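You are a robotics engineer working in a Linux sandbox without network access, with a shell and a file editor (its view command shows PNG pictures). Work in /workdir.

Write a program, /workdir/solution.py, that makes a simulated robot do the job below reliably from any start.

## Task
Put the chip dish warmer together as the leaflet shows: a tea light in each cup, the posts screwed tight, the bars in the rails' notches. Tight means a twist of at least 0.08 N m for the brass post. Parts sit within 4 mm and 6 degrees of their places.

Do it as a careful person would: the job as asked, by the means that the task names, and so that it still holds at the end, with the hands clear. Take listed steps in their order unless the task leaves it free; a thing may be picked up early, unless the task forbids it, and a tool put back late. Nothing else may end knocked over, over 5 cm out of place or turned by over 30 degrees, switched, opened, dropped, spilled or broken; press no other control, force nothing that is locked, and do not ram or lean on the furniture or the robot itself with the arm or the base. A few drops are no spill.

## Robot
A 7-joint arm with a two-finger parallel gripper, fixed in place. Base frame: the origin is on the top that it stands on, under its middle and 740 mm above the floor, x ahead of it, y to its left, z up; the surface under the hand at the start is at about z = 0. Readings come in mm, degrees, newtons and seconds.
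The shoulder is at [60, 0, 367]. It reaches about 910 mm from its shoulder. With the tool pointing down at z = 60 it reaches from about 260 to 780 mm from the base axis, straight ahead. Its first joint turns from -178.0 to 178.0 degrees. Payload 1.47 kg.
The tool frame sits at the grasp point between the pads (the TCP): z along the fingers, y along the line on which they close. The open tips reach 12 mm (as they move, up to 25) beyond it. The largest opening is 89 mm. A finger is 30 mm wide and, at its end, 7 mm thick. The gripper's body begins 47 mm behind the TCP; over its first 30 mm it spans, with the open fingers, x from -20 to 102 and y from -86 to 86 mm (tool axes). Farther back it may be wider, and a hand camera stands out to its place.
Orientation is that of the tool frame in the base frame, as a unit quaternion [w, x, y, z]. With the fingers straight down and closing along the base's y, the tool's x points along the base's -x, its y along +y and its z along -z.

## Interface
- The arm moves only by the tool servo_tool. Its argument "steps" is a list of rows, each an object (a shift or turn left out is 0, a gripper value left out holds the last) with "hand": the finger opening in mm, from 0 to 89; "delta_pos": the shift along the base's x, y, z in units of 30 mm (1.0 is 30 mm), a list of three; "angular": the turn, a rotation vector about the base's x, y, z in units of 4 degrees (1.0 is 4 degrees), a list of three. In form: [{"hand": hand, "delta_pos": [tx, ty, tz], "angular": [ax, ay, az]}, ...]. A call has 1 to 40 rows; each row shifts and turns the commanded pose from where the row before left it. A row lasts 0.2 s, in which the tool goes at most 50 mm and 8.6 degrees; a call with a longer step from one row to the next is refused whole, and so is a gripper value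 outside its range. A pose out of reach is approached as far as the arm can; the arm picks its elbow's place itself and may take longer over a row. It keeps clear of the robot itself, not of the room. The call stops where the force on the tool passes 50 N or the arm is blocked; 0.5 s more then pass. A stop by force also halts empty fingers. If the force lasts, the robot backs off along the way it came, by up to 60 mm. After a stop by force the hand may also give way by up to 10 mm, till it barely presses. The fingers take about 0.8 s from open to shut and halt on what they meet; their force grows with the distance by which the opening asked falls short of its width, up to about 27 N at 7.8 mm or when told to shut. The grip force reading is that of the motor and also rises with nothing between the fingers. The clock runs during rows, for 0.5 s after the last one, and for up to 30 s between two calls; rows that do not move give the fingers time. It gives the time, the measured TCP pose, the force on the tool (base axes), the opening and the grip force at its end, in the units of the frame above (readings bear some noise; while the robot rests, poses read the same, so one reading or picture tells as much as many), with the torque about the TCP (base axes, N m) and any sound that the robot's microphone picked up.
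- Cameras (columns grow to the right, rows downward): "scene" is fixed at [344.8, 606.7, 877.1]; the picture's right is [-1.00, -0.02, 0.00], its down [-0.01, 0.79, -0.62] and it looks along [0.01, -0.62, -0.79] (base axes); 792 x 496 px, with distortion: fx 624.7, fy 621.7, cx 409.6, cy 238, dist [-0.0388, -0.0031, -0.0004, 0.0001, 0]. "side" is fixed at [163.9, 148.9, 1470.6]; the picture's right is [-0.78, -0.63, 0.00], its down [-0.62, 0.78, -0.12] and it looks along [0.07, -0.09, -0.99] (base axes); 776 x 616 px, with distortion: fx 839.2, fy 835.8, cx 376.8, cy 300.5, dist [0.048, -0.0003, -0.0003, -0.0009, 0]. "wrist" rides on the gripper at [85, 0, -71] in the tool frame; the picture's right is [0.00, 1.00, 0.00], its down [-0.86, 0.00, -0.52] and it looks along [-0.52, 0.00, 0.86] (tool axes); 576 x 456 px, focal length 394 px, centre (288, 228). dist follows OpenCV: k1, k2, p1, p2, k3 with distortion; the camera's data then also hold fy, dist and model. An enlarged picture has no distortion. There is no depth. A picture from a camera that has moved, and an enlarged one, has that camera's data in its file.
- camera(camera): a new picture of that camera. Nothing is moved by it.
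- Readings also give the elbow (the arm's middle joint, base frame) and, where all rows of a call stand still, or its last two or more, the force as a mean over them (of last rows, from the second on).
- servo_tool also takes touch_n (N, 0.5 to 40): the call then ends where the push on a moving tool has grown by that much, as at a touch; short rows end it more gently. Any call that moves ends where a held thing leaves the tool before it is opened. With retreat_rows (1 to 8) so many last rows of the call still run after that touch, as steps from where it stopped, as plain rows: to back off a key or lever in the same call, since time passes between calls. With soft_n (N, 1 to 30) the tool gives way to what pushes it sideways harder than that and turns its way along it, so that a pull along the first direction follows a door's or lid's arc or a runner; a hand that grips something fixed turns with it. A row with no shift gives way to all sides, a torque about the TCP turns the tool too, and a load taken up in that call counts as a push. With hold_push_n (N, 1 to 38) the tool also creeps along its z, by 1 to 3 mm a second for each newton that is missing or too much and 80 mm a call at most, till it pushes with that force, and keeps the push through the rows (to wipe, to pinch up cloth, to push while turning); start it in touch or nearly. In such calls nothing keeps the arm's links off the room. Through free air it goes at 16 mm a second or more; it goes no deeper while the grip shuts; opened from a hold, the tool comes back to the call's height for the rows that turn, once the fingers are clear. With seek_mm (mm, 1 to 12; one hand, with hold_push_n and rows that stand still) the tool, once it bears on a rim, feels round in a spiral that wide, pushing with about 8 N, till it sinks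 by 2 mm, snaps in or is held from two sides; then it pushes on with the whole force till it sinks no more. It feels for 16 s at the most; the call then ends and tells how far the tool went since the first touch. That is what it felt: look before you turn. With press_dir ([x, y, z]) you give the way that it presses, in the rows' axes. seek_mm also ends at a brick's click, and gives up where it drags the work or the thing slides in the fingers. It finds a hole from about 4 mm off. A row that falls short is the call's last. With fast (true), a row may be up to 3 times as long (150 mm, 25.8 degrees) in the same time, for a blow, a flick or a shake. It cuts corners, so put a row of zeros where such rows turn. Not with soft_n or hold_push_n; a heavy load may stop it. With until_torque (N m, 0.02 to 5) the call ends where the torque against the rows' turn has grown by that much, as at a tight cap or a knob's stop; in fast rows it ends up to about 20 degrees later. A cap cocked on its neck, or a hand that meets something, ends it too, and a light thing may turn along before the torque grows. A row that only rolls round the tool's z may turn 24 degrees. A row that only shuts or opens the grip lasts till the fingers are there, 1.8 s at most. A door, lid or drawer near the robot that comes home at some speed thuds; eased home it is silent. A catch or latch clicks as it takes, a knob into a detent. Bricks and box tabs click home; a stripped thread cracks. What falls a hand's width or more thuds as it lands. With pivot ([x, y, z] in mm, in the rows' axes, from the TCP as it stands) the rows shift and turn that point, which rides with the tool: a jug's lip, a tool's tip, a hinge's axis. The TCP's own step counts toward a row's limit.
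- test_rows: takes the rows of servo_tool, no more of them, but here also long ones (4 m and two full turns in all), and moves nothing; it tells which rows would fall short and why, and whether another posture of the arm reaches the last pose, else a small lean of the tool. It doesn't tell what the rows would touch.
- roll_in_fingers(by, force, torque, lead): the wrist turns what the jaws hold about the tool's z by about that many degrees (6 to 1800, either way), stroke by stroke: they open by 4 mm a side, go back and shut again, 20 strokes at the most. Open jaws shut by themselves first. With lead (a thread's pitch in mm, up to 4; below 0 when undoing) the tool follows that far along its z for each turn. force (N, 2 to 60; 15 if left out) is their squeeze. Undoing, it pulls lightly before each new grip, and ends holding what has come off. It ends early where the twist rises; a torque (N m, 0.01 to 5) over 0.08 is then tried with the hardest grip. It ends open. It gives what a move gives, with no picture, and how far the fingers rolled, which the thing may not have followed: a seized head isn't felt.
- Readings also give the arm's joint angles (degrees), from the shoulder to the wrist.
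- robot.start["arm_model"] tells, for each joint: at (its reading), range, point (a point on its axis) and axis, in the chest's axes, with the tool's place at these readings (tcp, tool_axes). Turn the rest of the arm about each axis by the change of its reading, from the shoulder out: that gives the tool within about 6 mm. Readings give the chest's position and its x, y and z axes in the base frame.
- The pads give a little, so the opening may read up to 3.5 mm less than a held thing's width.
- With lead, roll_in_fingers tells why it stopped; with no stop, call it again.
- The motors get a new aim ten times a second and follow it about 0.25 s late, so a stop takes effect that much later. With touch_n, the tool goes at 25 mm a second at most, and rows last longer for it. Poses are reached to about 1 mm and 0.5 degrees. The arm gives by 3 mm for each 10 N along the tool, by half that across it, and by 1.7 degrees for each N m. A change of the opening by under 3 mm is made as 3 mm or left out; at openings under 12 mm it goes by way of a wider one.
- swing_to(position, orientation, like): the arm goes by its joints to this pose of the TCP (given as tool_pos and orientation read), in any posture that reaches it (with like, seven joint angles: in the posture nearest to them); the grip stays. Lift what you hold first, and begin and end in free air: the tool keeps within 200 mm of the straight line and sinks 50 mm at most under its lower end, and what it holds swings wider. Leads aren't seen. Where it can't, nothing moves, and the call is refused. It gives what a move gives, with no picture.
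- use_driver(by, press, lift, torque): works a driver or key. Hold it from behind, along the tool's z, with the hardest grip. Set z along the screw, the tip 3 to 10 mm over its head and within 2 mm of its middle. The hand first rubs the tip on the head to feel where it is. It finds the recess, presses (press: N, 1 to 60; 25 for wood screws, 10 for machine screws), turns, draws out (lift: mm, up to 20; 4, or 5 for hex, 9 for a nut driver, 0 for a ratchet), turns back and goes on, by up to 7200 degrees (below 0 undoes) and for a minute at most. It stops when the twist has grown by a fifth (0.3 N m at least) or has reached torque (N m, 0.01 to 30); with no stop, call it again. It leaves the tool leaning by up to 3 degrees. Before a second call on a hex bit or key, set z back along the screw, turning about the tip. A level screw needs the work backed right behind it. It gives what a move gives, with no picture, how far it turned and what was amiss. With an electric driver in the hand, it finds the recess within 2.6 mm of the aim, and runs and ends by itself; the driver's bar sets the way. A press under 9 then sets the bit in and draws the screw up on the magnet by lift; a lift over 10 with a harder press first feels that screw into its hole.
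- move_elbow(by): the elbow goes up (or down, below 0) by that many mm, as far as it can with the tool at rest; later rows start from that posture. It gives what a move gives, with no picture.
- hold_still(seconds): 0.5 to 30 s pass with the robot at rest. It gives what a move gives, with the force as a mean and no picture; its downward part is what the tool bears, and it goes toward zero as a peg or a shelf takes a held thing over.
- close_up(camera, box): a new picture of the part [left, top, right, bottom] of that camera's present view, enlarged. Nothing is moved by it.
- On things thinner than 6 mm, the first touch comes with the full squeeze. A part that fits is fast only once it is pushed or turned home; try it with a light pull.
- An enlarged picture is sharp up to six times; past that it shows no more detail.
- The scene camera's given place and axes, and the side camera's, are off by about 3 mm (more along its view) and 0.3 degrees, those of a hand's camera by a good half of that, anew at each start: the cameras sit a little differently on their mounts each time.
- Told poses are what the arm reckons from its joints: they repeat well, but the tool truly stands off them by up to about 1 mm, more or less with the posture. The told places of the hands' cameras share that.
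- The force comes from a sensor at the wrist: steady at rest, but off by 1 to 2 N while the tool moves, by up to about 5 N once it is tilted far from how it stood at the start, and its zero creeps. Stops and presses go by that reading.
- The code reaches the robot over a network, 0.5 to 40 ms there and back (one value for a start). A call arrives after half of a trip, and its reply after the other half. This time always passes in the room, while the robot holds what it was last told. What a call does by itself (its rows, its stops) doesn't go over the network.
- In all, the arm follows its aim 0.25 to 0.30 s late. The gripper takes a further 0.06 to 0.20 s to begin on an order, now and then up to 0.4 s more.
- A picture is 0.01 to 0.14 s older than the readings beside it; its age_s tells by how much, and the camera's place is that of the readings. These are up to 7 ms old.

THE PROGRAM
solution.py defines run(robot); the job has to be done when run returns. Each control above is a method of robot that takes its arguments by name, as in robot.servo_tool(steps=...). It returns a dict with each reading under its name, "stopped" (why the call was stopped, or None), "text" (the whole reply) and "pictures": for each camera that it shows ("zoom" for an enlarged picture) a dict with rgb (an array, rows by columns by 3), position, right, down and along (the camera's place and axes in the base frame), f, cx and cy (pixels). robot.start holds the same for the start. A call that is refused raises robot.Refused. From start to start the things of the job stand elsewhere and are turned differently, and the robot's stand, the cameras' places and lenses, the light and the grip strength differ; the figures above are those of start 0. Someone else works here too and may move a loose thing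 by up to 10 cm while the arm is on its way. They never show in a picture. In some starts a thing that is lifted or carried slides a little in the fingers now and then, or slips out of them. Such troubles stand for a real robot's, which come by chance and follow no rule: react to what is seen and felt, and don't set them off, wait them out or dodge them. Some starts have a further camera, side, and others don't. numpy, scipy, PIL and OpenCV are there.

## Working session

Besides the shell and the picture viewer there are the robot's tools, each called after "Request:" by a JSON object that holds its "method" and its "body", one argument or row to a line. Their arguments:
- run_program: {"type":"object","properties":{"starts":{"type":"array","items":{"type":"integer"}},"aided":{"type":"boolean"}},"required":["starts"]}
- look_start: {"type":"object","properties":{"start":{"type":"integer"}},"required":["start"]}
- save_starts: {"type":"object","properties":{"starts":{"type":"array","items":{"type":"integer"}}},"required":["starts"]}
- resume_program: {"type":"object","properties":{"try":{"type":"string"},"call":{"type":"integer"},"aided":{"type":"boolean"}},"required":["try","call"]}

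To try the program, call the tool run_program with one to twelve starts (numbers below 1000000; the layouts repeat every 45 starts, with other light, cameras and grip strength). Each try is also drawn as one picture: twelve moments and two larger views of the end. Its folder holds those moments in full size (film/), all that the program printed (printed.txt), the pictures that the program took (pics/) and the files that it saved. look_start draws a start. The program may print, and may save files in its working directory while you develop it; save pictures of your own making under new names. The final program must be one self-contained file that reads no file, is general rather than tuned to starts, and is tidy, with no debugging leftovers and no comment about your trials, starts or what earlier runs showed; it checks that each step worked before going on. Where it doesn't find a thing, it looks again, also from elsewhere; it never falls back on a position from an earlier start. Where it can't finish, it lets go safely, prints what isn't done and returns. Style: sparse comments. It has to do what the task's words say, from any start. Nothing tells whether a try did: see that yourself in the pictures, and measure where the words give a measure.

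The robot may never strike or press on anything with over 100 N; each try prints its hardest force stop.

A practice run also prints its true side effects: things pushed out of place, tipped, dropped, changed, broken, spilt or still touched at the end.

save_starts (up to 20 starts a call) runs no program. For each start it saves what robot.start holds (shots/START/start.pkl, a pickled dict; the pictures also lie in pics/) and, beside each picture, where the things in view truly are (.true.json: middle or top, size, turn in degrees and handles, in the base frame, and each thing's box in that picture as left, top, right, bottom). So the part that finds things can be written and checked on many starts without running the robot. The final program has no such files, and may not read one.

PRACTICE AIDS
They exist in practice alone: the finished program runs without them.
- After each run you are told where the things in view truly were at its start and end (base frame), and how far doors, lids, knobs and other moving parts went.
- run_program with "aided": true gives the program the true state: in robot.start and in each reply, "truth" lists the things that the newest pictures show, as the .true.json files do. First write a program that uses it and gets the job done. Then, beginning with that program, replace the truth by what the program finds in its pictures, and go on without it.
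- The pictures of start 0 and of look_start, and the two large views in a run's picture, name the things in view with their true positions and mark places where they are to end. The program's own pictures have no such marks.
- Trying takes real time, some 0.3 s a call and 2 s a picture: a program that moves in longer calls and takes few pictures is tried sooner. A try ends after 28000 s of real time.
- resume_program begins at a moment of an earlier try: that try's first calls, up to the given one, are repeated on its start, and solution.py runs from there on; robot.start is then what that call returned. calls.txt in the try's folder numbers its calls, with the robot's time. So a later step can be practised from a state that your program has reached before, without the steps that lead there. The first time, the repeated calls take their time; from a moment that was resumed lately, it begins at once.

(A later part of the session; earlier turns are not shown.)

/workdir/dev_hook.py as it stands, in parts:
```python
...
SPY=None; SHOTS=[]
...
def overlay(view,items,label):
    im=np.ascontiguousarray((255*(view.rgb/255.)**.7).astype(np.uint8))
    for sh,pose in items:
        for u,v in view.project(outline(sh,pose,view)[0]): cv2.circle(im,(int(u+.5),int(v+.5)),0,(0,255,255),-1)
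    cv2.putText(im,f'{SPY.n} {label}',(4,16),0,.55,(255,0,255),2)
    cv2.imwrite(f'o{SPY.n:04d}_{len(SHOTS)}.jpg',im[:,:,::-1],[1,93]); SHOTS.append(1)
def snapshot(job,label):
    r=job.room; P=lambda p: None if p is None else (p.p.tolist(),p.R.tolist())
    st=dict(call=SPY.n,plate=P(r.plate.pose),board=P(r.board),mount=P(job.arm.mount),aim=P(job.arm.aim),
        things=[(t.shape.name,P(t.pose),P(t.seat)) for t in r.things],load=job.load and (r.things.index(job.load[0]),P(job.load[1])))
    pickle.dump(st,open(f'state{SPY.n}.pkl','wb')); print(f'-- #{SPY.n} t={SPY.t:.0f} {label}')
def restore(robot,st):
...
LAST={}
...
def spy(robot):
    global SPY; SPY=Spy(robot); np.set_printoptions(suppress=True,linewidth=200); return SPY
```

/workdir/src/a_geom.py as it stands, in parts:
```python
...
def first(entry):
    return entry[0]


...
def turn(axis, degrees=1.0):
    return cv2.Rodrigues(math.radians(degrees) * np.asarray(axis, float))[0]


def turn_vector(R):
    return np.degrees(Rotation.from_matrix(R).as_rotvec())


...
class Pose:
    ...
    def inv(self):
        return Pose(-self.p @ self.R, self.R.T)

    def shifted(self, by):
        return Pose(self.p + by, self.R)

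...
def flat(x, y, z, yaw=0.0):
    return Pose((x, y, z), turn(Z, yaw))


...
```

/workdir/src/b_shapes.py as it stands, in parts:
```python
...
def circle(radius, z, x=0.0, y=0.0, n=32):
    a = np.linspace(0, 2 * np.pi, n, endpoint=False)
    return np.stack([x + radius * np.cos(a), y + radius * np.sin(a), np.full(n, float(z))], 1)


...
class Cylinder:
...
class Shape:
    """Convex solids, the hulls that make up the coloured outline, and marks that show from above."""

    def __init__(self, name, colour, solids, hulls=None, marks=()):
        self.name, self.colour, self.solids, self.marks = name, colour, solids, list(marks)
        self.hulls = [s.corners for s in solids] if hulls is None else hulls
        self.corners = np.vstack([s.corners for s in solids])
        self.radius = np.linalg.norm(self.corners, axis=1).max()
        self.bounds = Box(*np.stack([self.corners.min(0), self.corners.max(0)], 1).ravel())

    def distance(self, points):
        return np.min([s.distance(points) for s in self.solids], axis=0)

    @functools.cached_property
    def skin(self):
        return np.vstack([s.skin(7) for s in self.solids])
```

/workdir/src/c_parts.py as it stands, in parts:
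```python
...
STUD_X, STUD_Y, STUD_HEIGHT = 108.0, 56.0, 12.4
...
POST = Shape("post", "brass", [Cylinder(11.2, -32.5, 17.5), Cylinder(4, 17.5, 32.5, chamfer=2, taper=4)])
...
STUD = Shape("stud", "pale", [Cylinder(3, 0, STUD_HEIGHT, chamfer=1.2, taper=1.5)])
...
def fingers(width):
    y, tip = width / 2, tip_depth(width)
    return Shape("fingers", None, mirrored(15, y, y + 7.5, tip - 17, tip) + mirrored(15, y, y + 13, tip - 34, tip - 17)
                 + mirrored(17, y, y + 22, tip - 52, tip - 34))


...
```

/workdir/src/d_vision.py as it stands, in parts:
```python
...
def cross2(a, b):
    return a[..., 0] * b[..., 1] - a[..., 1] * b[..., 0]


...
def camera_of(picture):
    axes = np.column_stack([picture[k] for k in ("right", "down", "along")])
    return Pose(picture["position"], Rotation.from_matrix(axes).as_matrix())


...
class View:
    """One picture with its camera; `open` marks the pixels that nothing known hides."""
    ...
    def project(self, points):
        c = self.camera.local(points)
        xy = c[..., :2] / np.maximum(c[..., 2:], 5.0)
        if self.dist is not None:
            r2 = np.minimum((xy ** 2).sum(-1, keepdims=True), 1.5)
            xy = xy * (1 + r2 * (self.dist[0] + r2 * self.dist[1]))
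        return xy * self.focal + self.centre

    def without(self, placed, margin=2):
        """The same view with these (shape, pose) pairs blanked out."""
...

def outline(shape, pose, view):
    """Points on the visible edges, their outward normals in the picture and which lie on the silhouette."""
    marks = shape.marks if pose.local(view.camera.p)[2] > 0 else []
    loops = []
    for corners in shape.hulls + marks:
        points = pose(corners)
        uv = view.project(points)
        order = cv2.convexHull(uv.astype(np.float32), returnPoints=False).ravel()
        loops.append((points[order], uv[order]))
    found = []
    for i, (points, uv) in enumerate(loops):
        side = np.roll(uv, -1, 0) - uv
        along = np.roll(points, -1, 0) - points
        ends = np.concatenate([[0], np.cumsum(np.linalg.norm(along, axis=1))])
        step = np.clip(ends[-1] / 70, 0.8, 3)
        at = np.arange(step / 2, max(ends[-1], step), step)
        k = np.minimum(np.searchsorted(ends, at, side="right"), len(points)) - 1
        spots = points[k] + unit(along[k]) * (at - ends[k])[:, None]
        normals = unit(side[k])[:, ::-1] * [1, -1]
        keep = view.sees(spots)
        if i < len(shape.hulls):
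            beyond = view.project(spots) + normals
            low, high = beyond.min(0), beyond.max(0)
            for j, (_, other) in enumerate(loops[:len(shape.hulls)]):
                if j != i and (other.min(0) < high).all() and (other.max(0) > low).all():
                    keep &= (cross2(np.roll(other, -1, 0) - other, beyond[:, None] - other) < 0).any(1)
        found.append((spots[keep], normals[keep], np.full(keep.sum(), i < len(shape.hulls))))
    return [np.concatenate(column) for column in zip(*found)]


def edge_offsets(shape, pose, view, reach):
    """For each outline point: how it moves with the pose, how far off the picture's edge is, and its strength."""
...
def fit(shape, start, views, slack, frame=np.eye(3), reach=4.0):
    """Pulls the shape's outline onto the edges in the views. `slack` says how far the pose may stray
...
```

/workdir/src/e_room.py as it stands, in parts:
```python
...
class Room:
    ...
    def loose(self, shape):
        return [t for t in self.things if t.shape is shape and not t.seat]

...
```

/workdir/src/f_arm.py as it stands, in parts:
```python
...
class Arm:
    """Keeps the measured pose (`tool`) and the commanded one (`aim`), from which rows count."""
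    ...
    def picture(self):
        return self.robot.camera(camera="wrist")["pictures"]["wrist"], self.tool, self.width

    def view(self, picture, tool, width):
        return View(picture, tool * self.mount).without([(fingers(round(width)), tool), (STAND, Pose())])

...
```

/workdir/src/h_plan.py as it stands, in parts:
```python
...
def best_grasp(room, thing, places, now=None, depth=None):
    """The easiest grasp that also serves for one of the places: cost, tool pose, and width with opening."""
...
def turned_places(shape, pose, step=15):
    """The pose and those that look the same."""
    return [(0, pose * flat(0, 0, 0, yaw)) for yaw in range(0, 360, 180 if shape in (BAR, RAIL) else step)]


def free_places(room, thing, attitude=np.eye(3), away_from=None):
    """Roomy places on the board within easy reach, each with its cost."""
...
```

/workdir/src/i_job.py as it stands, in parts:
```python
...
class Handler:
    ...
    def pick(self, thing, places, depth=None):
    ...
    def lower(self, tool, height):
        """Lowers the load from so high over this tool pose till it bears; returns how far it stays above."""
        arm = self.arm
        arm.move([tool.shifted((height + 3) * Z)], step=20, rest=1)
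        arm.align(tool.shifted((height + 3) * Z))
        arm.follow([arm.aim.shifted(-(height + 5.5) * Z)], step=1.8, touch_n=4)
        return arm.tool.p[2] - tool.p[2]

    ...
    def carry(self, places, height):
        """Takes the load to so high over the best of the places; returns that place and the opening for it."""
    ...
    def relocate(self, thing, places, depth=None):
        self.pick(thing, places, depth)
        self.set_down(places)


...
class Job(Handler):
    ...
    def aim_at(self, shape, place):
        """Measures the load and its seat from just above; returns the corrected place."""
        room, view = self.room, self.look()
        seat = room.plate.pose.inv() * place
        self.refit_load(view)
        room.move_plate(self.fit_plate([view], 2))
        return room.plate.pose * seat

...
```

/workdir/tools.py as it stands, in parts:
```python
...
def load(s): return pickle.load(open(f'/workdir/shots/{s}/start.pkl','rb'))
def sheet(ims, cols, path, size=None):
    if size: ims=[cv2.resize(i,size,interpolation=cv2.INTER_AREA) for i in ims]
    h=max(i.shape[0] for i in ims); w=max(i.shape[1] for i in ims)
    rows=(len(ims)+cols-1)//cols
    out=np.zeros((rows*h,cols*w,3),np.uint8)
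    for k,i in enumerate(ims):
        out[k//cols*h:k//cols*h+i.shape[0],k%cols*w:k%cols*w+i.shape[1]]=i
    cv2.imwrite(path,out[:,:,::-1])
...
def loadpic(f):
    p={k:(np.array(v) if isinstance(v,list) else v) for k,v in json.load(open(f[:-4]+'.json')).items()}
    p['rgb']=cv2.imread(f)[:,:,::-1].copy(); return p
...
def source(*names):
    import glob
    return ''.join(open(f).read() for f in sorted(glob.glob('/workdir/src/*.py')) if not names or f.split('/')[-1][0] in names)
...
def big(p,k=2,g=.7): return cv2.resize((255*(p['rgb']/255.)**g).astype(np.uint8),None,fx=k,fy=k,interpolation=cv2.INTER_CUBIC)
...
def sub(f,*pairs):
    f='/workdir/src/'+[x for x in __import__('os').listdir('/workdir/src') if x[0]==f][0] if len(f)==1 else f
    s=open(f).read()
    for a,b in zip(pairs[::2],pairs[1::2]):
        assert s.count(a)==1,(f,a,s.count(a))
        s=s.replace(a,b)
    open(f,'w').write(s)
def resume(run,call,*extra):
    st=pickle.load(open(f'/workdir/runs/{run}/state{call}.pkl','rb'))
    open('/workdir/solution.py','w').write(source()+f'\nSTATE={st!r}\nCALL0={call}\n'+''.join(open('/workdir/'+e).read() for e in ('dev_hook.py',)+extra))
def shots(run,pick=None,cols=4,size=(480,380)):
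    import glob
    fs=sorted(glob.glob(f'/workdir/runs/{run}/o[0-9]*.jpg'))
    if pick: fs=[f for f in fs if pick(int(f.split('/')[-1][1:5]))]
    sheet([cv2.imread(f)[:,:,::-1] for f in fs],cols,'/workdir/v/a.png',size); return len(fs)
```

View /workdir/v/a.png

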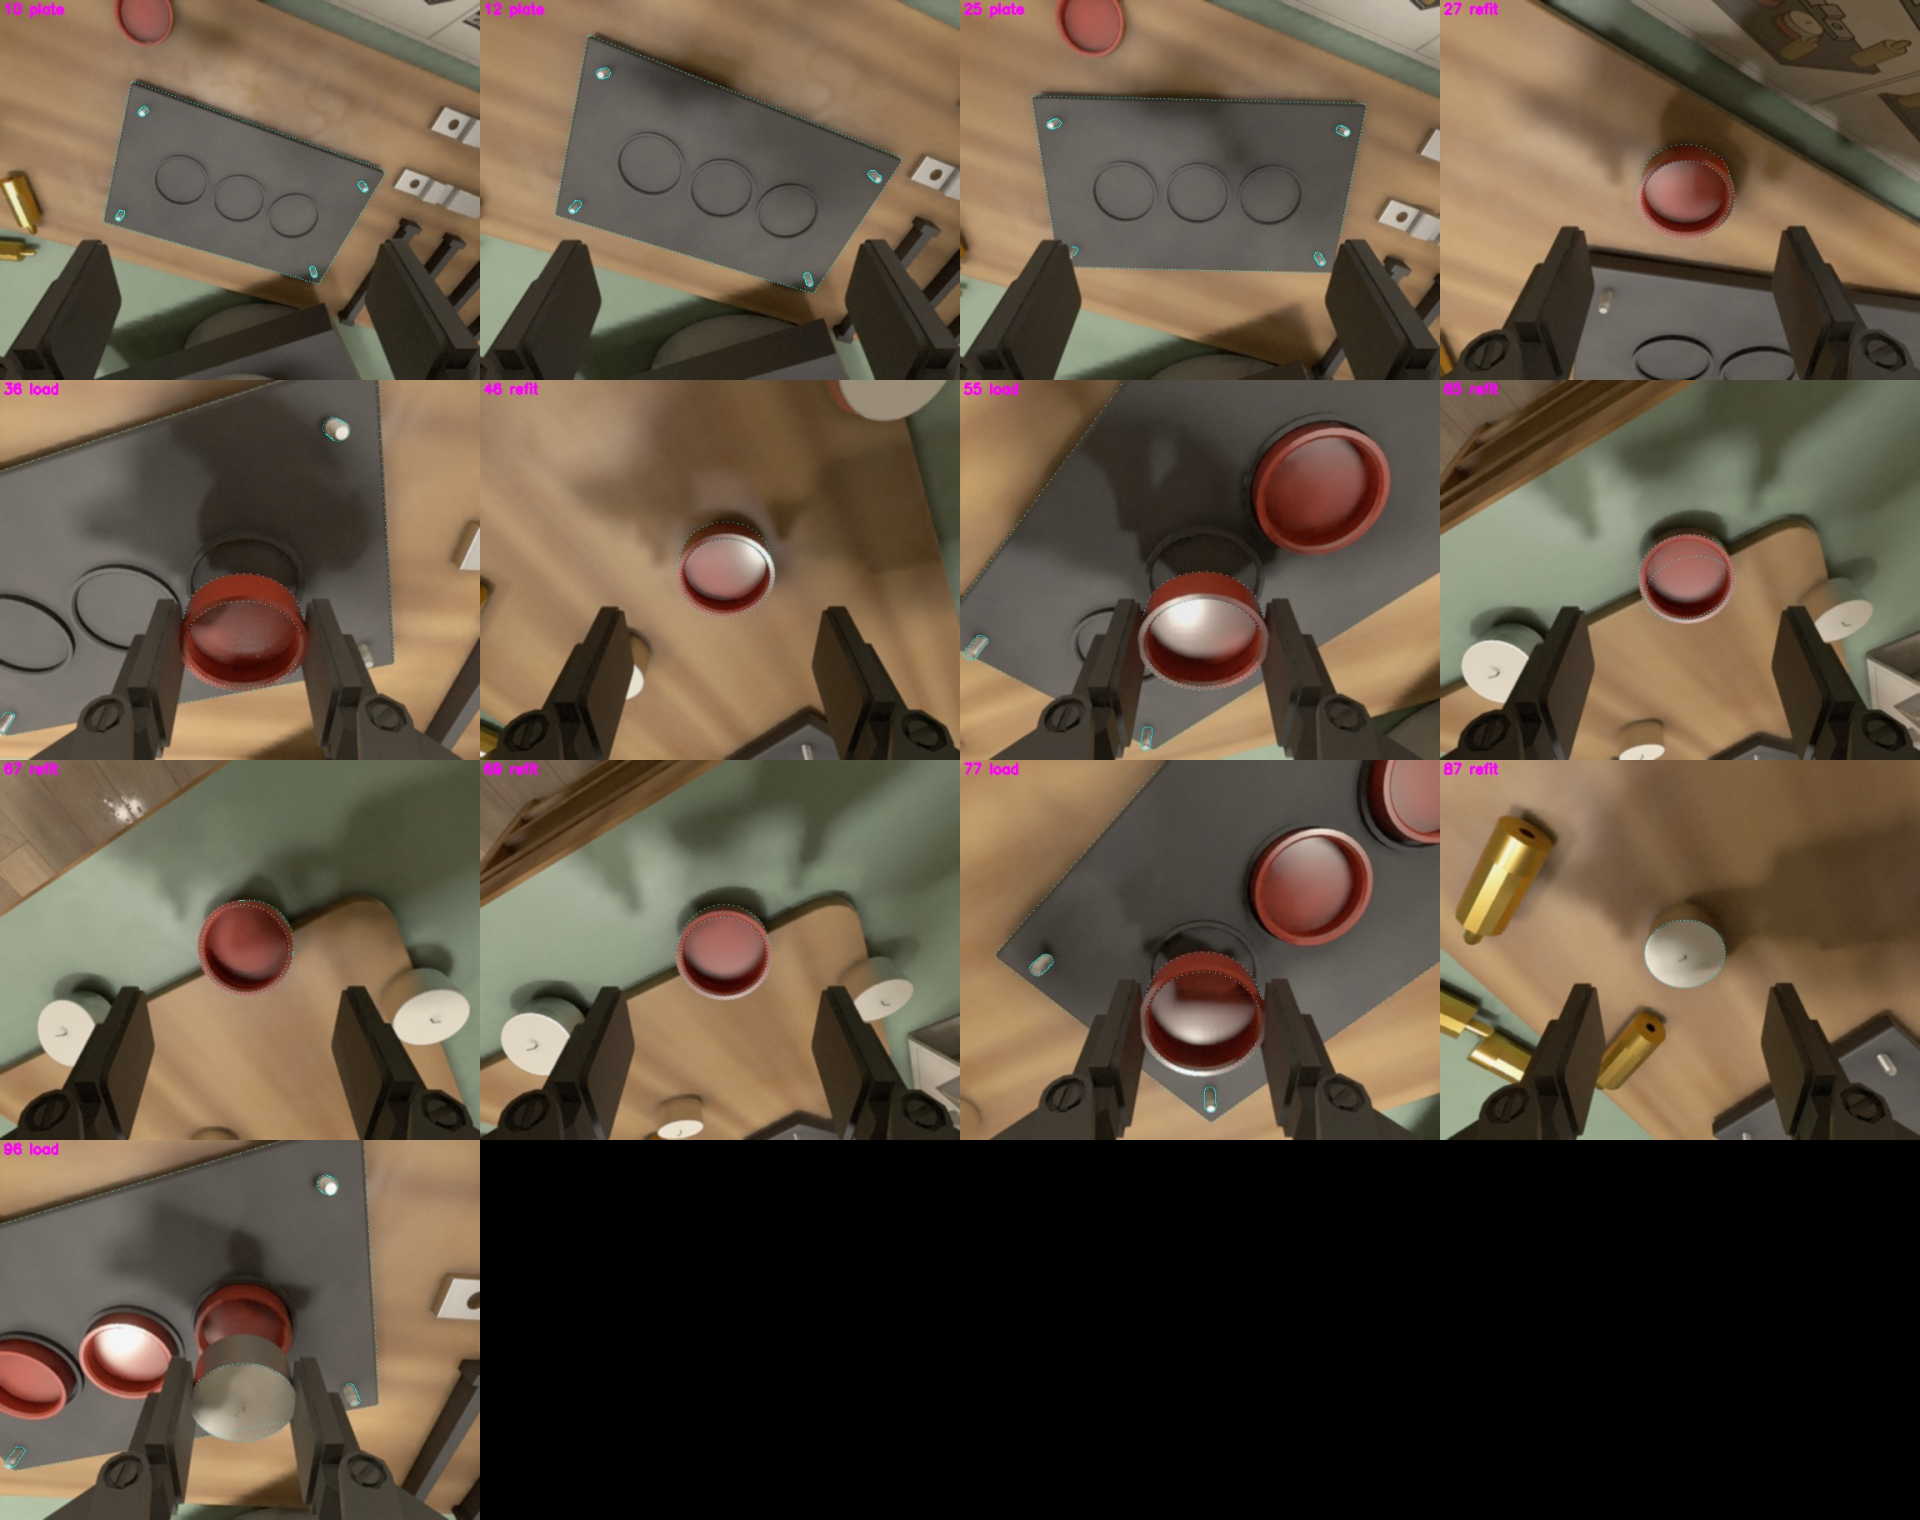

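```bash
cd /workdir && ls runs/015_start0/pics | head -60 | tr '\n' ' '
python3 - <<'E'
from tools import *
import glob
fs=sorted(glob.glob('runs/015_start0/pics/*wrist.png')); print(len(fs),[f.split('/')[-1][:3] for f in fs])
ims=[]
for k,box in ((9,(200,130,380,310)),(10,(200,210,380,390)),(13,(320,40,500,220)),(16,(200,140,380,320)),(20,(0,50,180,230)),(21,(200,170,400,370))):
    p=loadpic(fs[k]); im=big(p,1,.7)[box[1]:box[3],box[0]:box[2]]; ims.append(cv2.resize(im,(540,540),interpolation=cv2.INTER_CUBIC))
sheet(ims,3,'v/a.png')
E
```

```text
000_scene.json 000_scene.png 000_side.json 000_side.png 000_wrist.json 000_wrist.png 003_wrist.json 003_wrist.png 005_wrist.json 005_wrist.png 007_wrist.json 007_wrist.png 010_wrist.json 010_wrist.png 012_wrist.json 012_wrist.png 015_wrist.json 015_wrist.png 024_wrist.json 024_wrist.png 030_wrist.json 030_wrist.png 033_wrist.json 033_wrist.png 043_wrist.json 043_wrist.png 053_wrist.json 053_wrist.png 055_wrist.json 055_wrist.png 066_wrist.json 066_wrist.png 076_wrist.json 076_wrist.png 079_wrist.json 079_wrist.png 081_wrist.json 081_wrist.png 083_wrist.json 083_wrist.png 093_wrist.json 093_wrist.png 102_wrist.json 102_wrist.png 104_wrist.json 104_wrist.png 115_wrist.json 115_wrist.png 124_wrist.json 124_wrist.png 126_wrist.json 126_wrist.png 134_wrist.json 134_wrist.png 140_wrist.json 140_wrist.png 142_wrist.json 142_wrist.png 152_wrist.json 152_wrist.png 29 ['000', '003', '005', '007', '010', '012', '015', '024', '030', '033', '043', '053', '055', '066', '076', '079', '081', '083', '093', '102', '104', '115', '124', '126', '134', '140', '142', '152', '161']
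```

View /workdir/v/a.png

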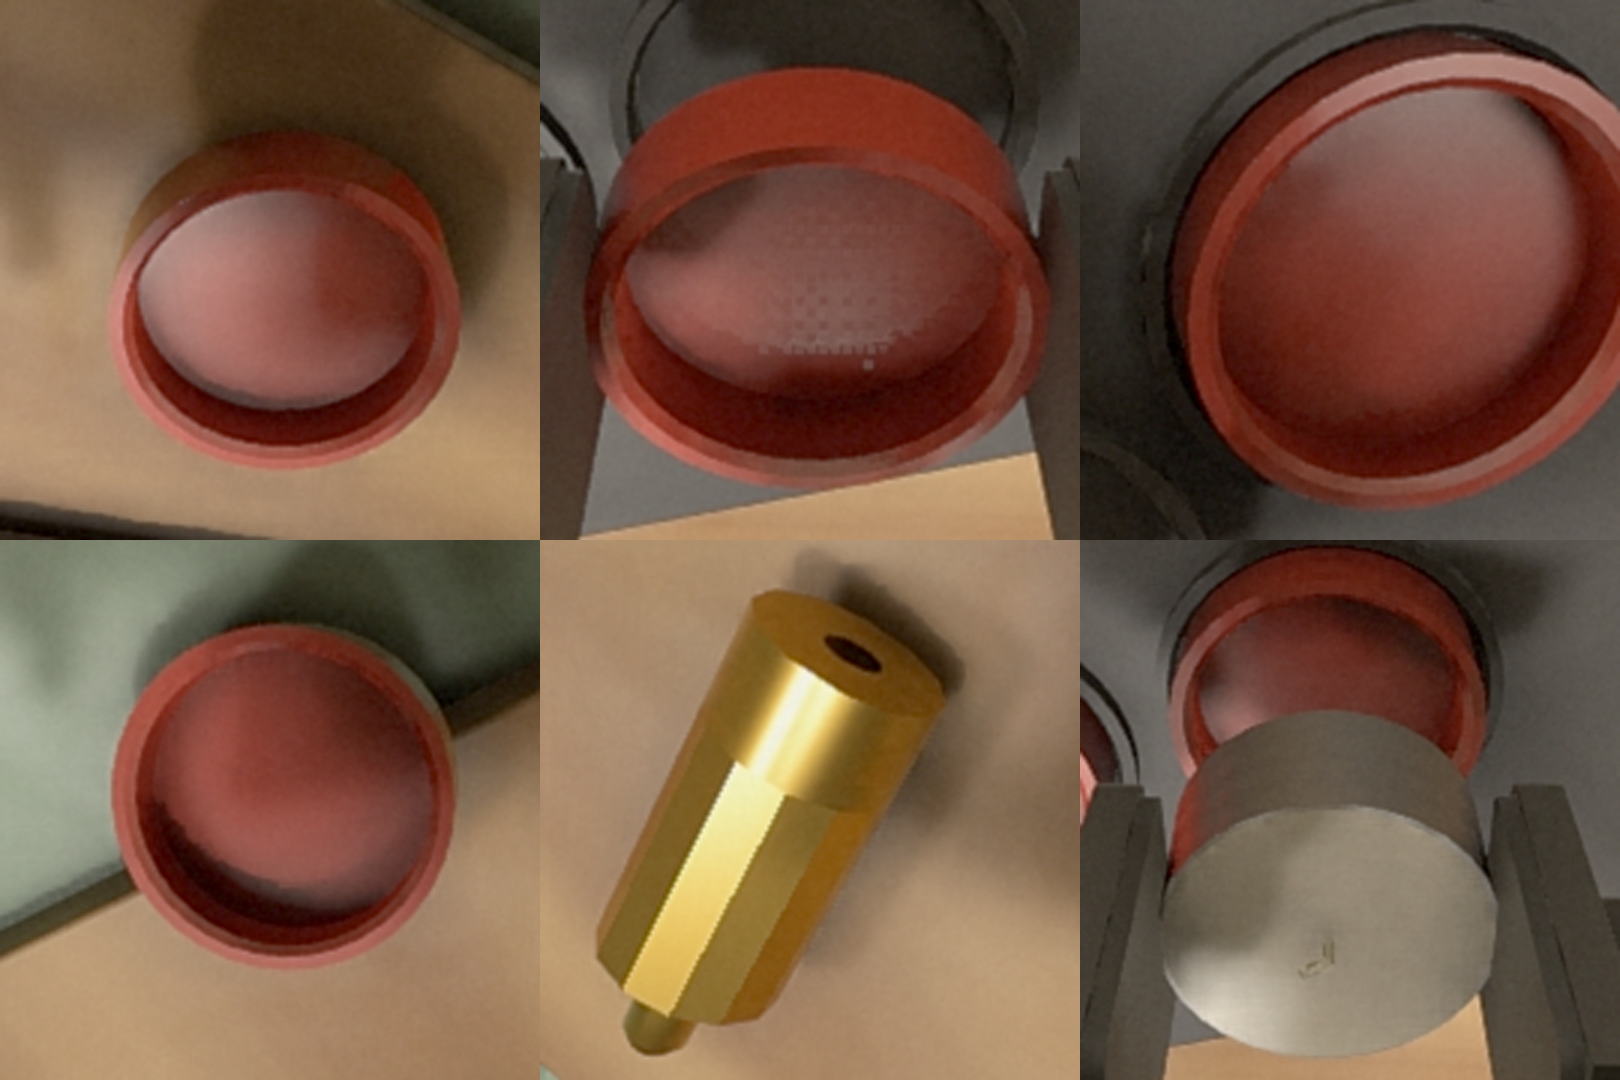

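```bash
cd /workdir && python3 - <<'E'
from tools import *
sub('b','''    """Convex solids, the hulls that make up the coloured outline, and marks that show from above."""

    def __init__(self, name, colour, solids, hulls=None, marks=()):
        self.name, self.colour, self.solids, self.marks = name, colour, solids, list(marks)
''','''    """Convex solids, the hulls that make up the coloured outline, and marks that show from above.
    Of a hollow shape's marks, the later ones show only through the first."""

    def __init__(self, name, colour, solids, hulls=None, marks=(), hollow=False):
        self.name, self.colour, self.solids, self.marks, self.hollow = name, colour, solids, list(marks), hollow
''')
sub('d','''def outline(shape, pose, view):''','''def outside(points, loop):
    return (cross2(np.roll(loop, -1, 0) - loop, points[:, None] - loop) < 0).any(1)


def outline(shape, pose, view):''','''                    keep &= (cross2(np.roll(other, -1, 0) - other, beyond[:, None] - other) < 0).any(1)
''','''                    keep &= outside(beyond, other)
        elif shape.hollow and i > len(shape.hulls):
            keep &= ~outside(view.project(spots) + 2 * normals, loops[len(shape.hulls)][1])
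''')
G={}; exec(source(),G); globals().update(G)
import glob
fs=sorted(glob.glob('runs/015_start0/pics/*wrist.png'))
st=pickle.load(open('runs/015_start0/state10.pkl','rb'))
cases=[]
for k,c in ((9,(442,-94,17)),(12,(513,55,17)),(11,(321.7,-52.5,31)),(14,(295,-106,31)),(19,(269,-161,31)),(13,(321.7,-52.5,31))):
    p=loadpic(fs[k]); v=View(p,camera_of(p)); sh=Shape('c','red',[Cylinder(23,-7,7)])
    sc,pose=fit(sh,Pose(c),[v],(8,8,2,.1,.1,8)); print(k,round(sc,2),pose.p.round(1)); cases.append((v,pose))
def prof(marks,hollow=False):
    out=[]
    for v,pose in cases:
        sh=Shape('c','red',[Cylinder(23,-7,7)],marks=marks,hollow=hollow); J,o,w=edge_offsets(sh,pose,v,.4); n=outline(sh,pose,v)[2].sum()
        if hollow: n=len(outline(Shape('c','red',[Cylinder(23,-7,7)],marks=marks[:1]),pose,v)[0])
        out.append(np.mean(w[n:]*np.exp(-.5*(o[n:]/.3)**2)))
    return np.mean(out)
for z in (7,6.5,6,5.5,5,4.5): print(z,[round(prof([circle(r,z)])*100) for r in np.arange(19,22.1,.25)])
for z in (-2,-2.5,-3,-3.5,-4,-5): print(z,[round(prof([circle(19.9,5.5),circle(r,z)],True)*100) for r in np.arange(19,21.1,.25)])
E
```

```text
9 0.63 [443.2 -95.1  16.2]
12 0.51 [514.2  54.3  16.1]
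11 0.11 [322.3 -55.9  30.8]
14 0.49 [ 294.7 -108.5   30.5]
19 0.69 [ 269.2 -163.2   31. ]
13 0.1 [322.  -52.7  31.1]
7 [13, 12, 12, 11, 10, 12, 15, 17, 20, 22, 17, 11, 7]
6.5 [11, 13, 14, 13, 14, 16, 15, 13, 19, 23, 17, 10, 7]
6 [8, 10, 14, 18, 20, 18, 13, 13, 19, 19, 15, 11, 8]
5.5 [8, 8, 13, 21, 25, 18, 13, 16, 18, 15, 12, 10, 9]
5 [7, 10, 13, 20, 22, 20, 18, 16, 15, 14, 13, 10, 10]
4.5 [8, 11, 16, 18, 19, 20, 18, 15, 13, 13, 14, 12, 12]
-2 [16, 20, 23, 19, 13, 8, 7, 8, 12]
-2.5 [13, 19, 25, 26, 18, 10, 8, 6, 6]
-3 [9, 14, 22, 29, 27, 17, 9, 8, 6]
-3.5 [6, 7, 13, 23, 32, 28, 17, 10, 8]
-4 [6, 6, 7, 13, 22, 30, 27, 19, 12]
-5 [10, 7, 6, 7, 10, 16, 20, 22, 20]
```

```bash
cd /workdir && cat > dev_b.py <<'E'
def run(robot):
    job=restore(spy(robot),STATE); room=job.room; arm=job.arm
    t=min(room.loose(POST),key=lambda t:best_grasp(room,t,free_places(room,t))[0])
    job.relocate(t,free_places(room,t)); print('stood',t.pose.p.round(1),arm.reply['joint angles']); snapshot(job,'stood')
    seat=flat(108,-56,32.5); places=turned_places(POST,room.plate.pose*seat)
    job.pick(t,places)
    place,opening=job.carry(places,STUD_HEIGHT+30)
    place=job.aim_at(POST,place)
    v=LAST['view'].without([(POST,t.pose)]); st=place.shifted(-32.5*Z)
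    sc,p=fit(STUD,st,[v],(2,2,.3,.1,.1,.1),reach=2); print('stud',sc,(p.p-st.p).round(2)); overlay(v,[(STUD,p)],'stud')
    print('held',job.load[1].p.round(2),turn_vector(job.load[1].R@turn(X,180)).round(1))
    tool=place*job.load[1].inv()
    above=job.lower(tool.shifted(5*Z),STUD_HEIGHT-5)+5
    print('above',above,arm.force,arm.tool.p-tool.p,arm.reply['stopped'])
    r=robot.hold_still(seconds=0.5); SPY.n+=1; print(r['text'])
    arm.picture(); snapshot(job,'on stud')
E
python3 -c "
from tools import *
sub('c','marks=[circle(21.1, 7)])','marks=[circle(20, 5.6), circle(19.9, -3.2)], hollow=True)')
resume('015_start0',137,'dev_b.py')"; tail -3 runs/015_start0/calls.txt
```

```text
135 173.8 s servo_tool
136 174.8 s servo_tool
137 174.8 s camera
```

Request:
{"method": "resume_program", "body": {
  "try": "015_start0",
  "call": 137,
  "aided": true
}}

```text
start 0: the program ran to its end; ended at 215 s after 33 calls; force stops 0; side effects: wm post0 is still touched; picture: runs/016_start0/film.png
truly, at the start (base frame, mm): candle cup middle [620.0, 124.0, 15.0], turned -32.0 degrees; tea light middle [545.0, 203.0, 16.0], turned 112.0 degrees; candle cup middle [513.0, 55.0, 17.0], turned -83.0 degrees; tea light middle [436.0, 100.0, 20.0], turned 110.0 degrees; candle cup middle [442.0, -94.0, 17.0], turned -171.0 degrees; tea light middle [611.0, 24.0, 20.0], turned -27.0 degrees; notched rail middle [168.0, -380.0, 18.0], turned -135.0 degrees; notched rail middle [122.0, -334.0, 18.0], turned -135.0 degrees; grid bar middle [99.0, -191.0, 18.0], turned -135.0 degrees; grid bar middle [59.0, -231.0, 18.0], turned -135.0 degrees; grid bar middle [20.0, -270.0, 18.0], turned -135.0 degrees; grid bar middle [-20.0, -310.0, 18.0], turned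 -135.0 degrees; brass post middle [442.0, 193.0, 21.0], turned -131.0 degrees; brass post middle [308.0, 181.0, 11.0], turned 149.0 degrees; brass post middle [350.0, 230.0, 11.0], turned 156.0 degrees; brass post middle [346.0, 114.0, 21.0], turned 80.0 degrees
truly, at the end (base frame, mm): candle cup middle [322.0, -53.0, 31.0], turned -118.0 degrees; tea light middle [321.0, -52.0, 38.0], turned 114.0 degrees; candle cup middle [295.0, -106.0, 31.0], turned -170.0 degrees; tea light middle [270.0, -161.0, 38.0], turned 54.0 degrees; candle cup middle [269.0, -161.0, 31.0], turned 162.0 degrees; tea light middle [295.0, -106.0, 38.0], turned -55.0 degrees; notched rail middle [168.0, -380.0, 18.0], turned -135.0 degrees; notched rail middle [122.0, -334.0, 18.0], turned -135.0 degrees; grid bar middle [99.0, -191.0, 18.0], turned -135.0 degrees; grid bar middle [60.0, -231.0, 18.0], turned -135.0 degrees; grid bar middle [20.0, -270.0, 18.0], turned -135.0 degrees; grid bar middle [-20.0, -310.0, 18.0], turned -135.0 degrees; brass post middle [399.0, -37.0, 68.0], turned -39.0 degrees; brass post middle [308.0, 181.0, 11.0], turned 149.0 degrees; brass post middle [350.0, 230.0, 11.0], turned 156.0 degrees; brass post middle [347.0, 116.0, 21.0], turned 70.0 degrees
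  #139 refit post e[0.4 0.8 0.1] tilt 90/90
  #145 load post shift [-0.8  0.1 -0.1] [ 0. -0. -0.] e[-0.3  0.1  0.2] tilt 0/0 w 21.2
stood [406.8 189.1  43. ] [150.8, -94.5, -94.1, 91.6, -67.9, 109.3, 51.3]
-- #152 t=198 stood
  #154 refit post e[-3.6 -1.9 -5.6] tilt 0/0
  #163 load post shift [ 0.   0.1 -2.2] [ 0.2  3.6 -0. ] e[-3.8  0.5 -2.8] tilt 4/0 w 22.0
  #163 plate [-0.1 -1.8 -0.1] 0.0
stud 0.4837654552858512 [-0.93  0.02  0.01]
held [-0.18  0.07 14.78] [ -1.4   3.8 -43.1]
above 9.46703233576946 [0.2 0.  0.4] [ 0.47853457 -1.00206866  9.46703234] stopped in row 6: the force on the tool changed by as much as was asked; the commanded pose now lies on the row's line, as far along as the tool got
time: 214.9
tool_pos: [396.0, -36.2, 80.5]
orientation: [0.0, 0.996, -0.081, -0.032]
wrist_force: [0.0, 0.0, 0.4]
mean force: [0.2, -0.03, 0.33]
wrist_torque: [0.0, 0.0, 0.01]
gripper_width: 22.0
grip_force: 26.9
joint angles: [82.8, -92.4, -96.5, 145.1, -93.8, 90.4, 57.3]
elbow: [75.0, -297.0, 348.8]
chest position: [0.1, -0.0, 367.0]
chest axes: [[1.0, 0.0, 0.0], [0.0, 1.0, 0.0], [0.0, 0.0, 1.0]]
-- #170 t=214 on stud
```

```bash
cd /workdir; python3 -c "
from tools import *; import glob
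fs=sorted(glob.glob('runs/016_start0/o0*.jpg'))+sorted(glob.glob('runs/016_start0/pics/*wrist.png'))[-1:]
sheet([cv2.imread(f)[:,:,::-1] for f in fs],3,'v/a.png')"
```

```text
(no output)
```

View /workdir/v/a.png

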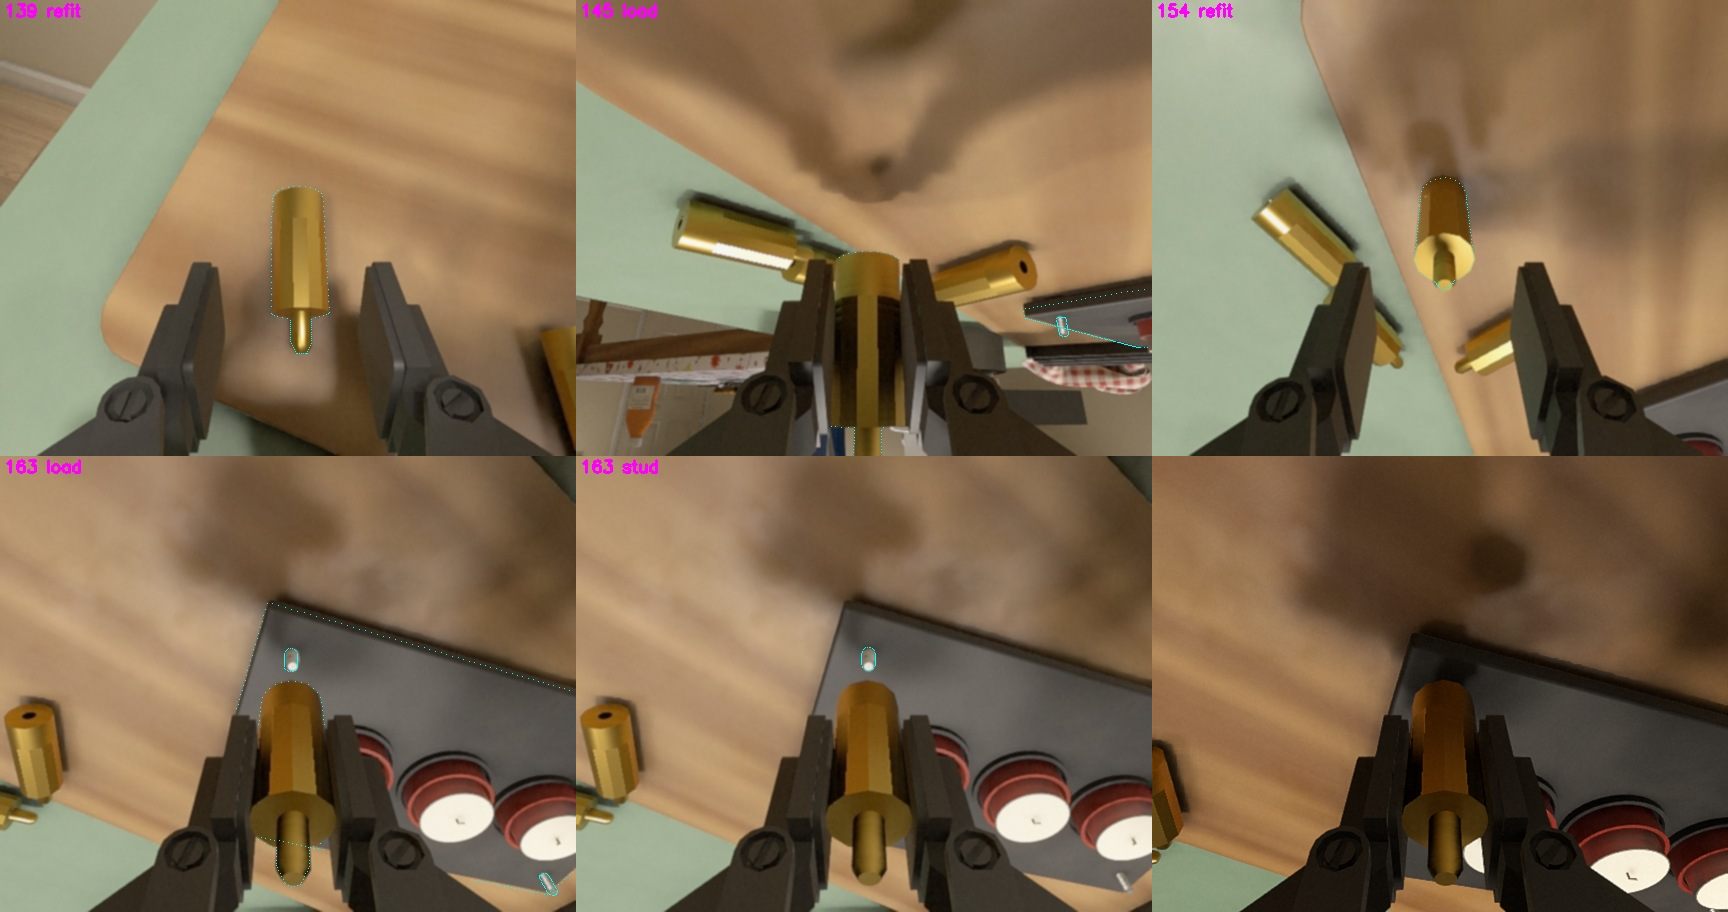

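```bash
cd /workdir && cat > t12.py <<'E'
from tools import *
G={}; exec(source(),G); globals().update(G)
import glob
np.set_printoptions(suppress=True)
fs=sorted(glob.glob('runs/016_start0/pics/*wrist.png')); print([f[-13:-10] for f in fs])
st=pickle.load(open('runs/016_start0/state152.pkl','rb')); mount=Pose(*st['mount']); nom=Pose((85,0,-71),mount.R); print(mount.p)
s0=load(0)
class R: start=s0
nom=Arm(R).mount; print(nom.p)
def view(f,w):
    p=loadpic(f); tool=camera_of(p)*nom.inv(); return View(p,tool*mount).without([(fingers(w),tool)]),tool
def shape(r=11.2,top=17.5,pr=4,tip=32.5,ch=2,tp=4,bot=-32.5,marks=()): return Shape('post','brass',[Cylinder(r,bot,top),Cylinder(pr,top,tip,chamfer=ch,taper=tp)],marks=marks)
fs=fs[-5:]
v0,_=view(fs[0],44); v2,_=view(fs[2],44); v3,t3=view(fs[3],22)
lying=[Pose(*p) for n,p,s in pickle.load(open('runs/015_start0/state137.pkl','rb'))['things'] if n=='post'][0]
a=max([fit(shape(),Pose((441,190,20.8),turn(Z,y)@turn(Y,90)),[v0],(5,5,.05,.05,.05,9)) for y in range(0,360,15)],key=first); print(a[0],a[1].p)
b=fit(shape(),Pose((407,189,42.5)),[v2],(5,5,.05,.05,.05,9)); print(b[0],b[1].p)
cases=[(v0,a[1]),(v2,b[1])]
base=dict(r=11.2,top=17.5,pr=4,tip=32.5,ch=2,tp=4)
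def sc(**k): return [fit(shape(**k),p,[v],(2,2,.05,.05,.05,2),reach=1)[0] for v,p in cases]
for it in range(2):
  for key,vals in dict(r=np.arange(10.3,11.4,.1),top=np.arange(16,19.1,.5),pr=np.arange(3.5,4.6,.15),tip=np.arange(31,34.1,.5),ch=np.arange(1,3,.3),tp=np.arange(2,6.1,.5)).items():
    r=[sc(**{**base,key:x}) for x in vals]; base[key]=round(vals[np.argmax(np.sum(r,1))],2)
    if it: print(key,base[key],np.round(np.array(r).T*100).astype(int).tolist())
E
python3 t12.py
```

```text
['162', '165', '171', '181', '191', '199']
[ 83.5218437   -0.88504336 -71.75028573]
[ 85.2   0.5 -70.6]
0.668114591668824 [441.36626378 191.29197354  20.7997002 ]
0.5965826874702206 [406.12463022 188.82267     42.49979112]Traceback (most recent call last):
  File "/workdir/t12.py", line 23, in <module>
    r=[sc(**{**base,key:x}) for x in vals]; base[key]=round(vals[np.argmax(np.sum(r,1))],2)
       ~~^^^^^^^^^^^^^^^^^^
  File "/workdir/t12.py", line 20, in sc
    def sc(**k): return [fit(shape(**k),p,[v],(2,2,.05,.05,.05,2),reach=1)[0] for v,p in cases]
                             ~~~~~^^^^^
  File "/workdir/t12.py", line 12, in shape
    def shape(r=11.2,top=17.5,pr=4,tip=32.5,ch=2,tp=4,bot=-32.5,marks=()): return Shape('post','brass',[Cylinder(r,bot,top),Cylinder(pr,top,tip,chamfer=ch,taper=tp)],marks=marks)
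                                                                                                                            ~~~~~~~~^^^^^^^^^^^^^^^^^^^^^^^^^^^^^^^^
  File "<string>", line 137, in __init__
TypeError: can't multiply sequence by non-int of type 'numpy.bool'
```

```bash
cd /workdir && sed -i 's/sc(\*\*{\*\*base,key:x})/sc(**{**base,key:float(x)})/; s/base\[key\]=round(vals\[np.argmax(np.sum(r,1))\],2)/base[key]=round(float(vals[np.argmax(np.sum(r,1))]),2)/' t12.py && python3 t12.py
```

```text
['162', '165', '171', '181', '191', '199']
[ 83.5218437   -0.88504336 -71.75028573]
[ 85.2   0.5 -70.6]
0.668114591668824 [441.36626378 191.29197354  20.7997002 ]
0.5965826874702206 [406.12463022 188.82267     42.49979112]
r 10.7 [[63, 67, 71, 73, 74, 73, 72, 71, 69, 68, 67], [60, 63, 67, 69, 70, 69, 67, 65, 63, 58, 52]]
top 17.5 [[68, 70, 72, 74, 71, 68, 67], [65, 66, 68, 70, 70, 70, 69]]
pr 4.4 [[68, 72, 73, 73, 73, 73, 74, 72], [64, 66, 67, 68, 69, 70, 70, 70]]
tip 32.5 [[68, 69, 72, 74, 71, 66, 63], [66, 67, 69, 70, 69, 67, 65]]
ch 1.9 [[70, 71, 73, 74, 73, 73, 72], [67, 69, 70, 70, 69, 67, 65]]
tp 4.0 [[72, 73, 73, 73, 74, 73, 73, 73, 73], [67, 68, 69, 69, 70, 70, 70, 69, 69]]
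```

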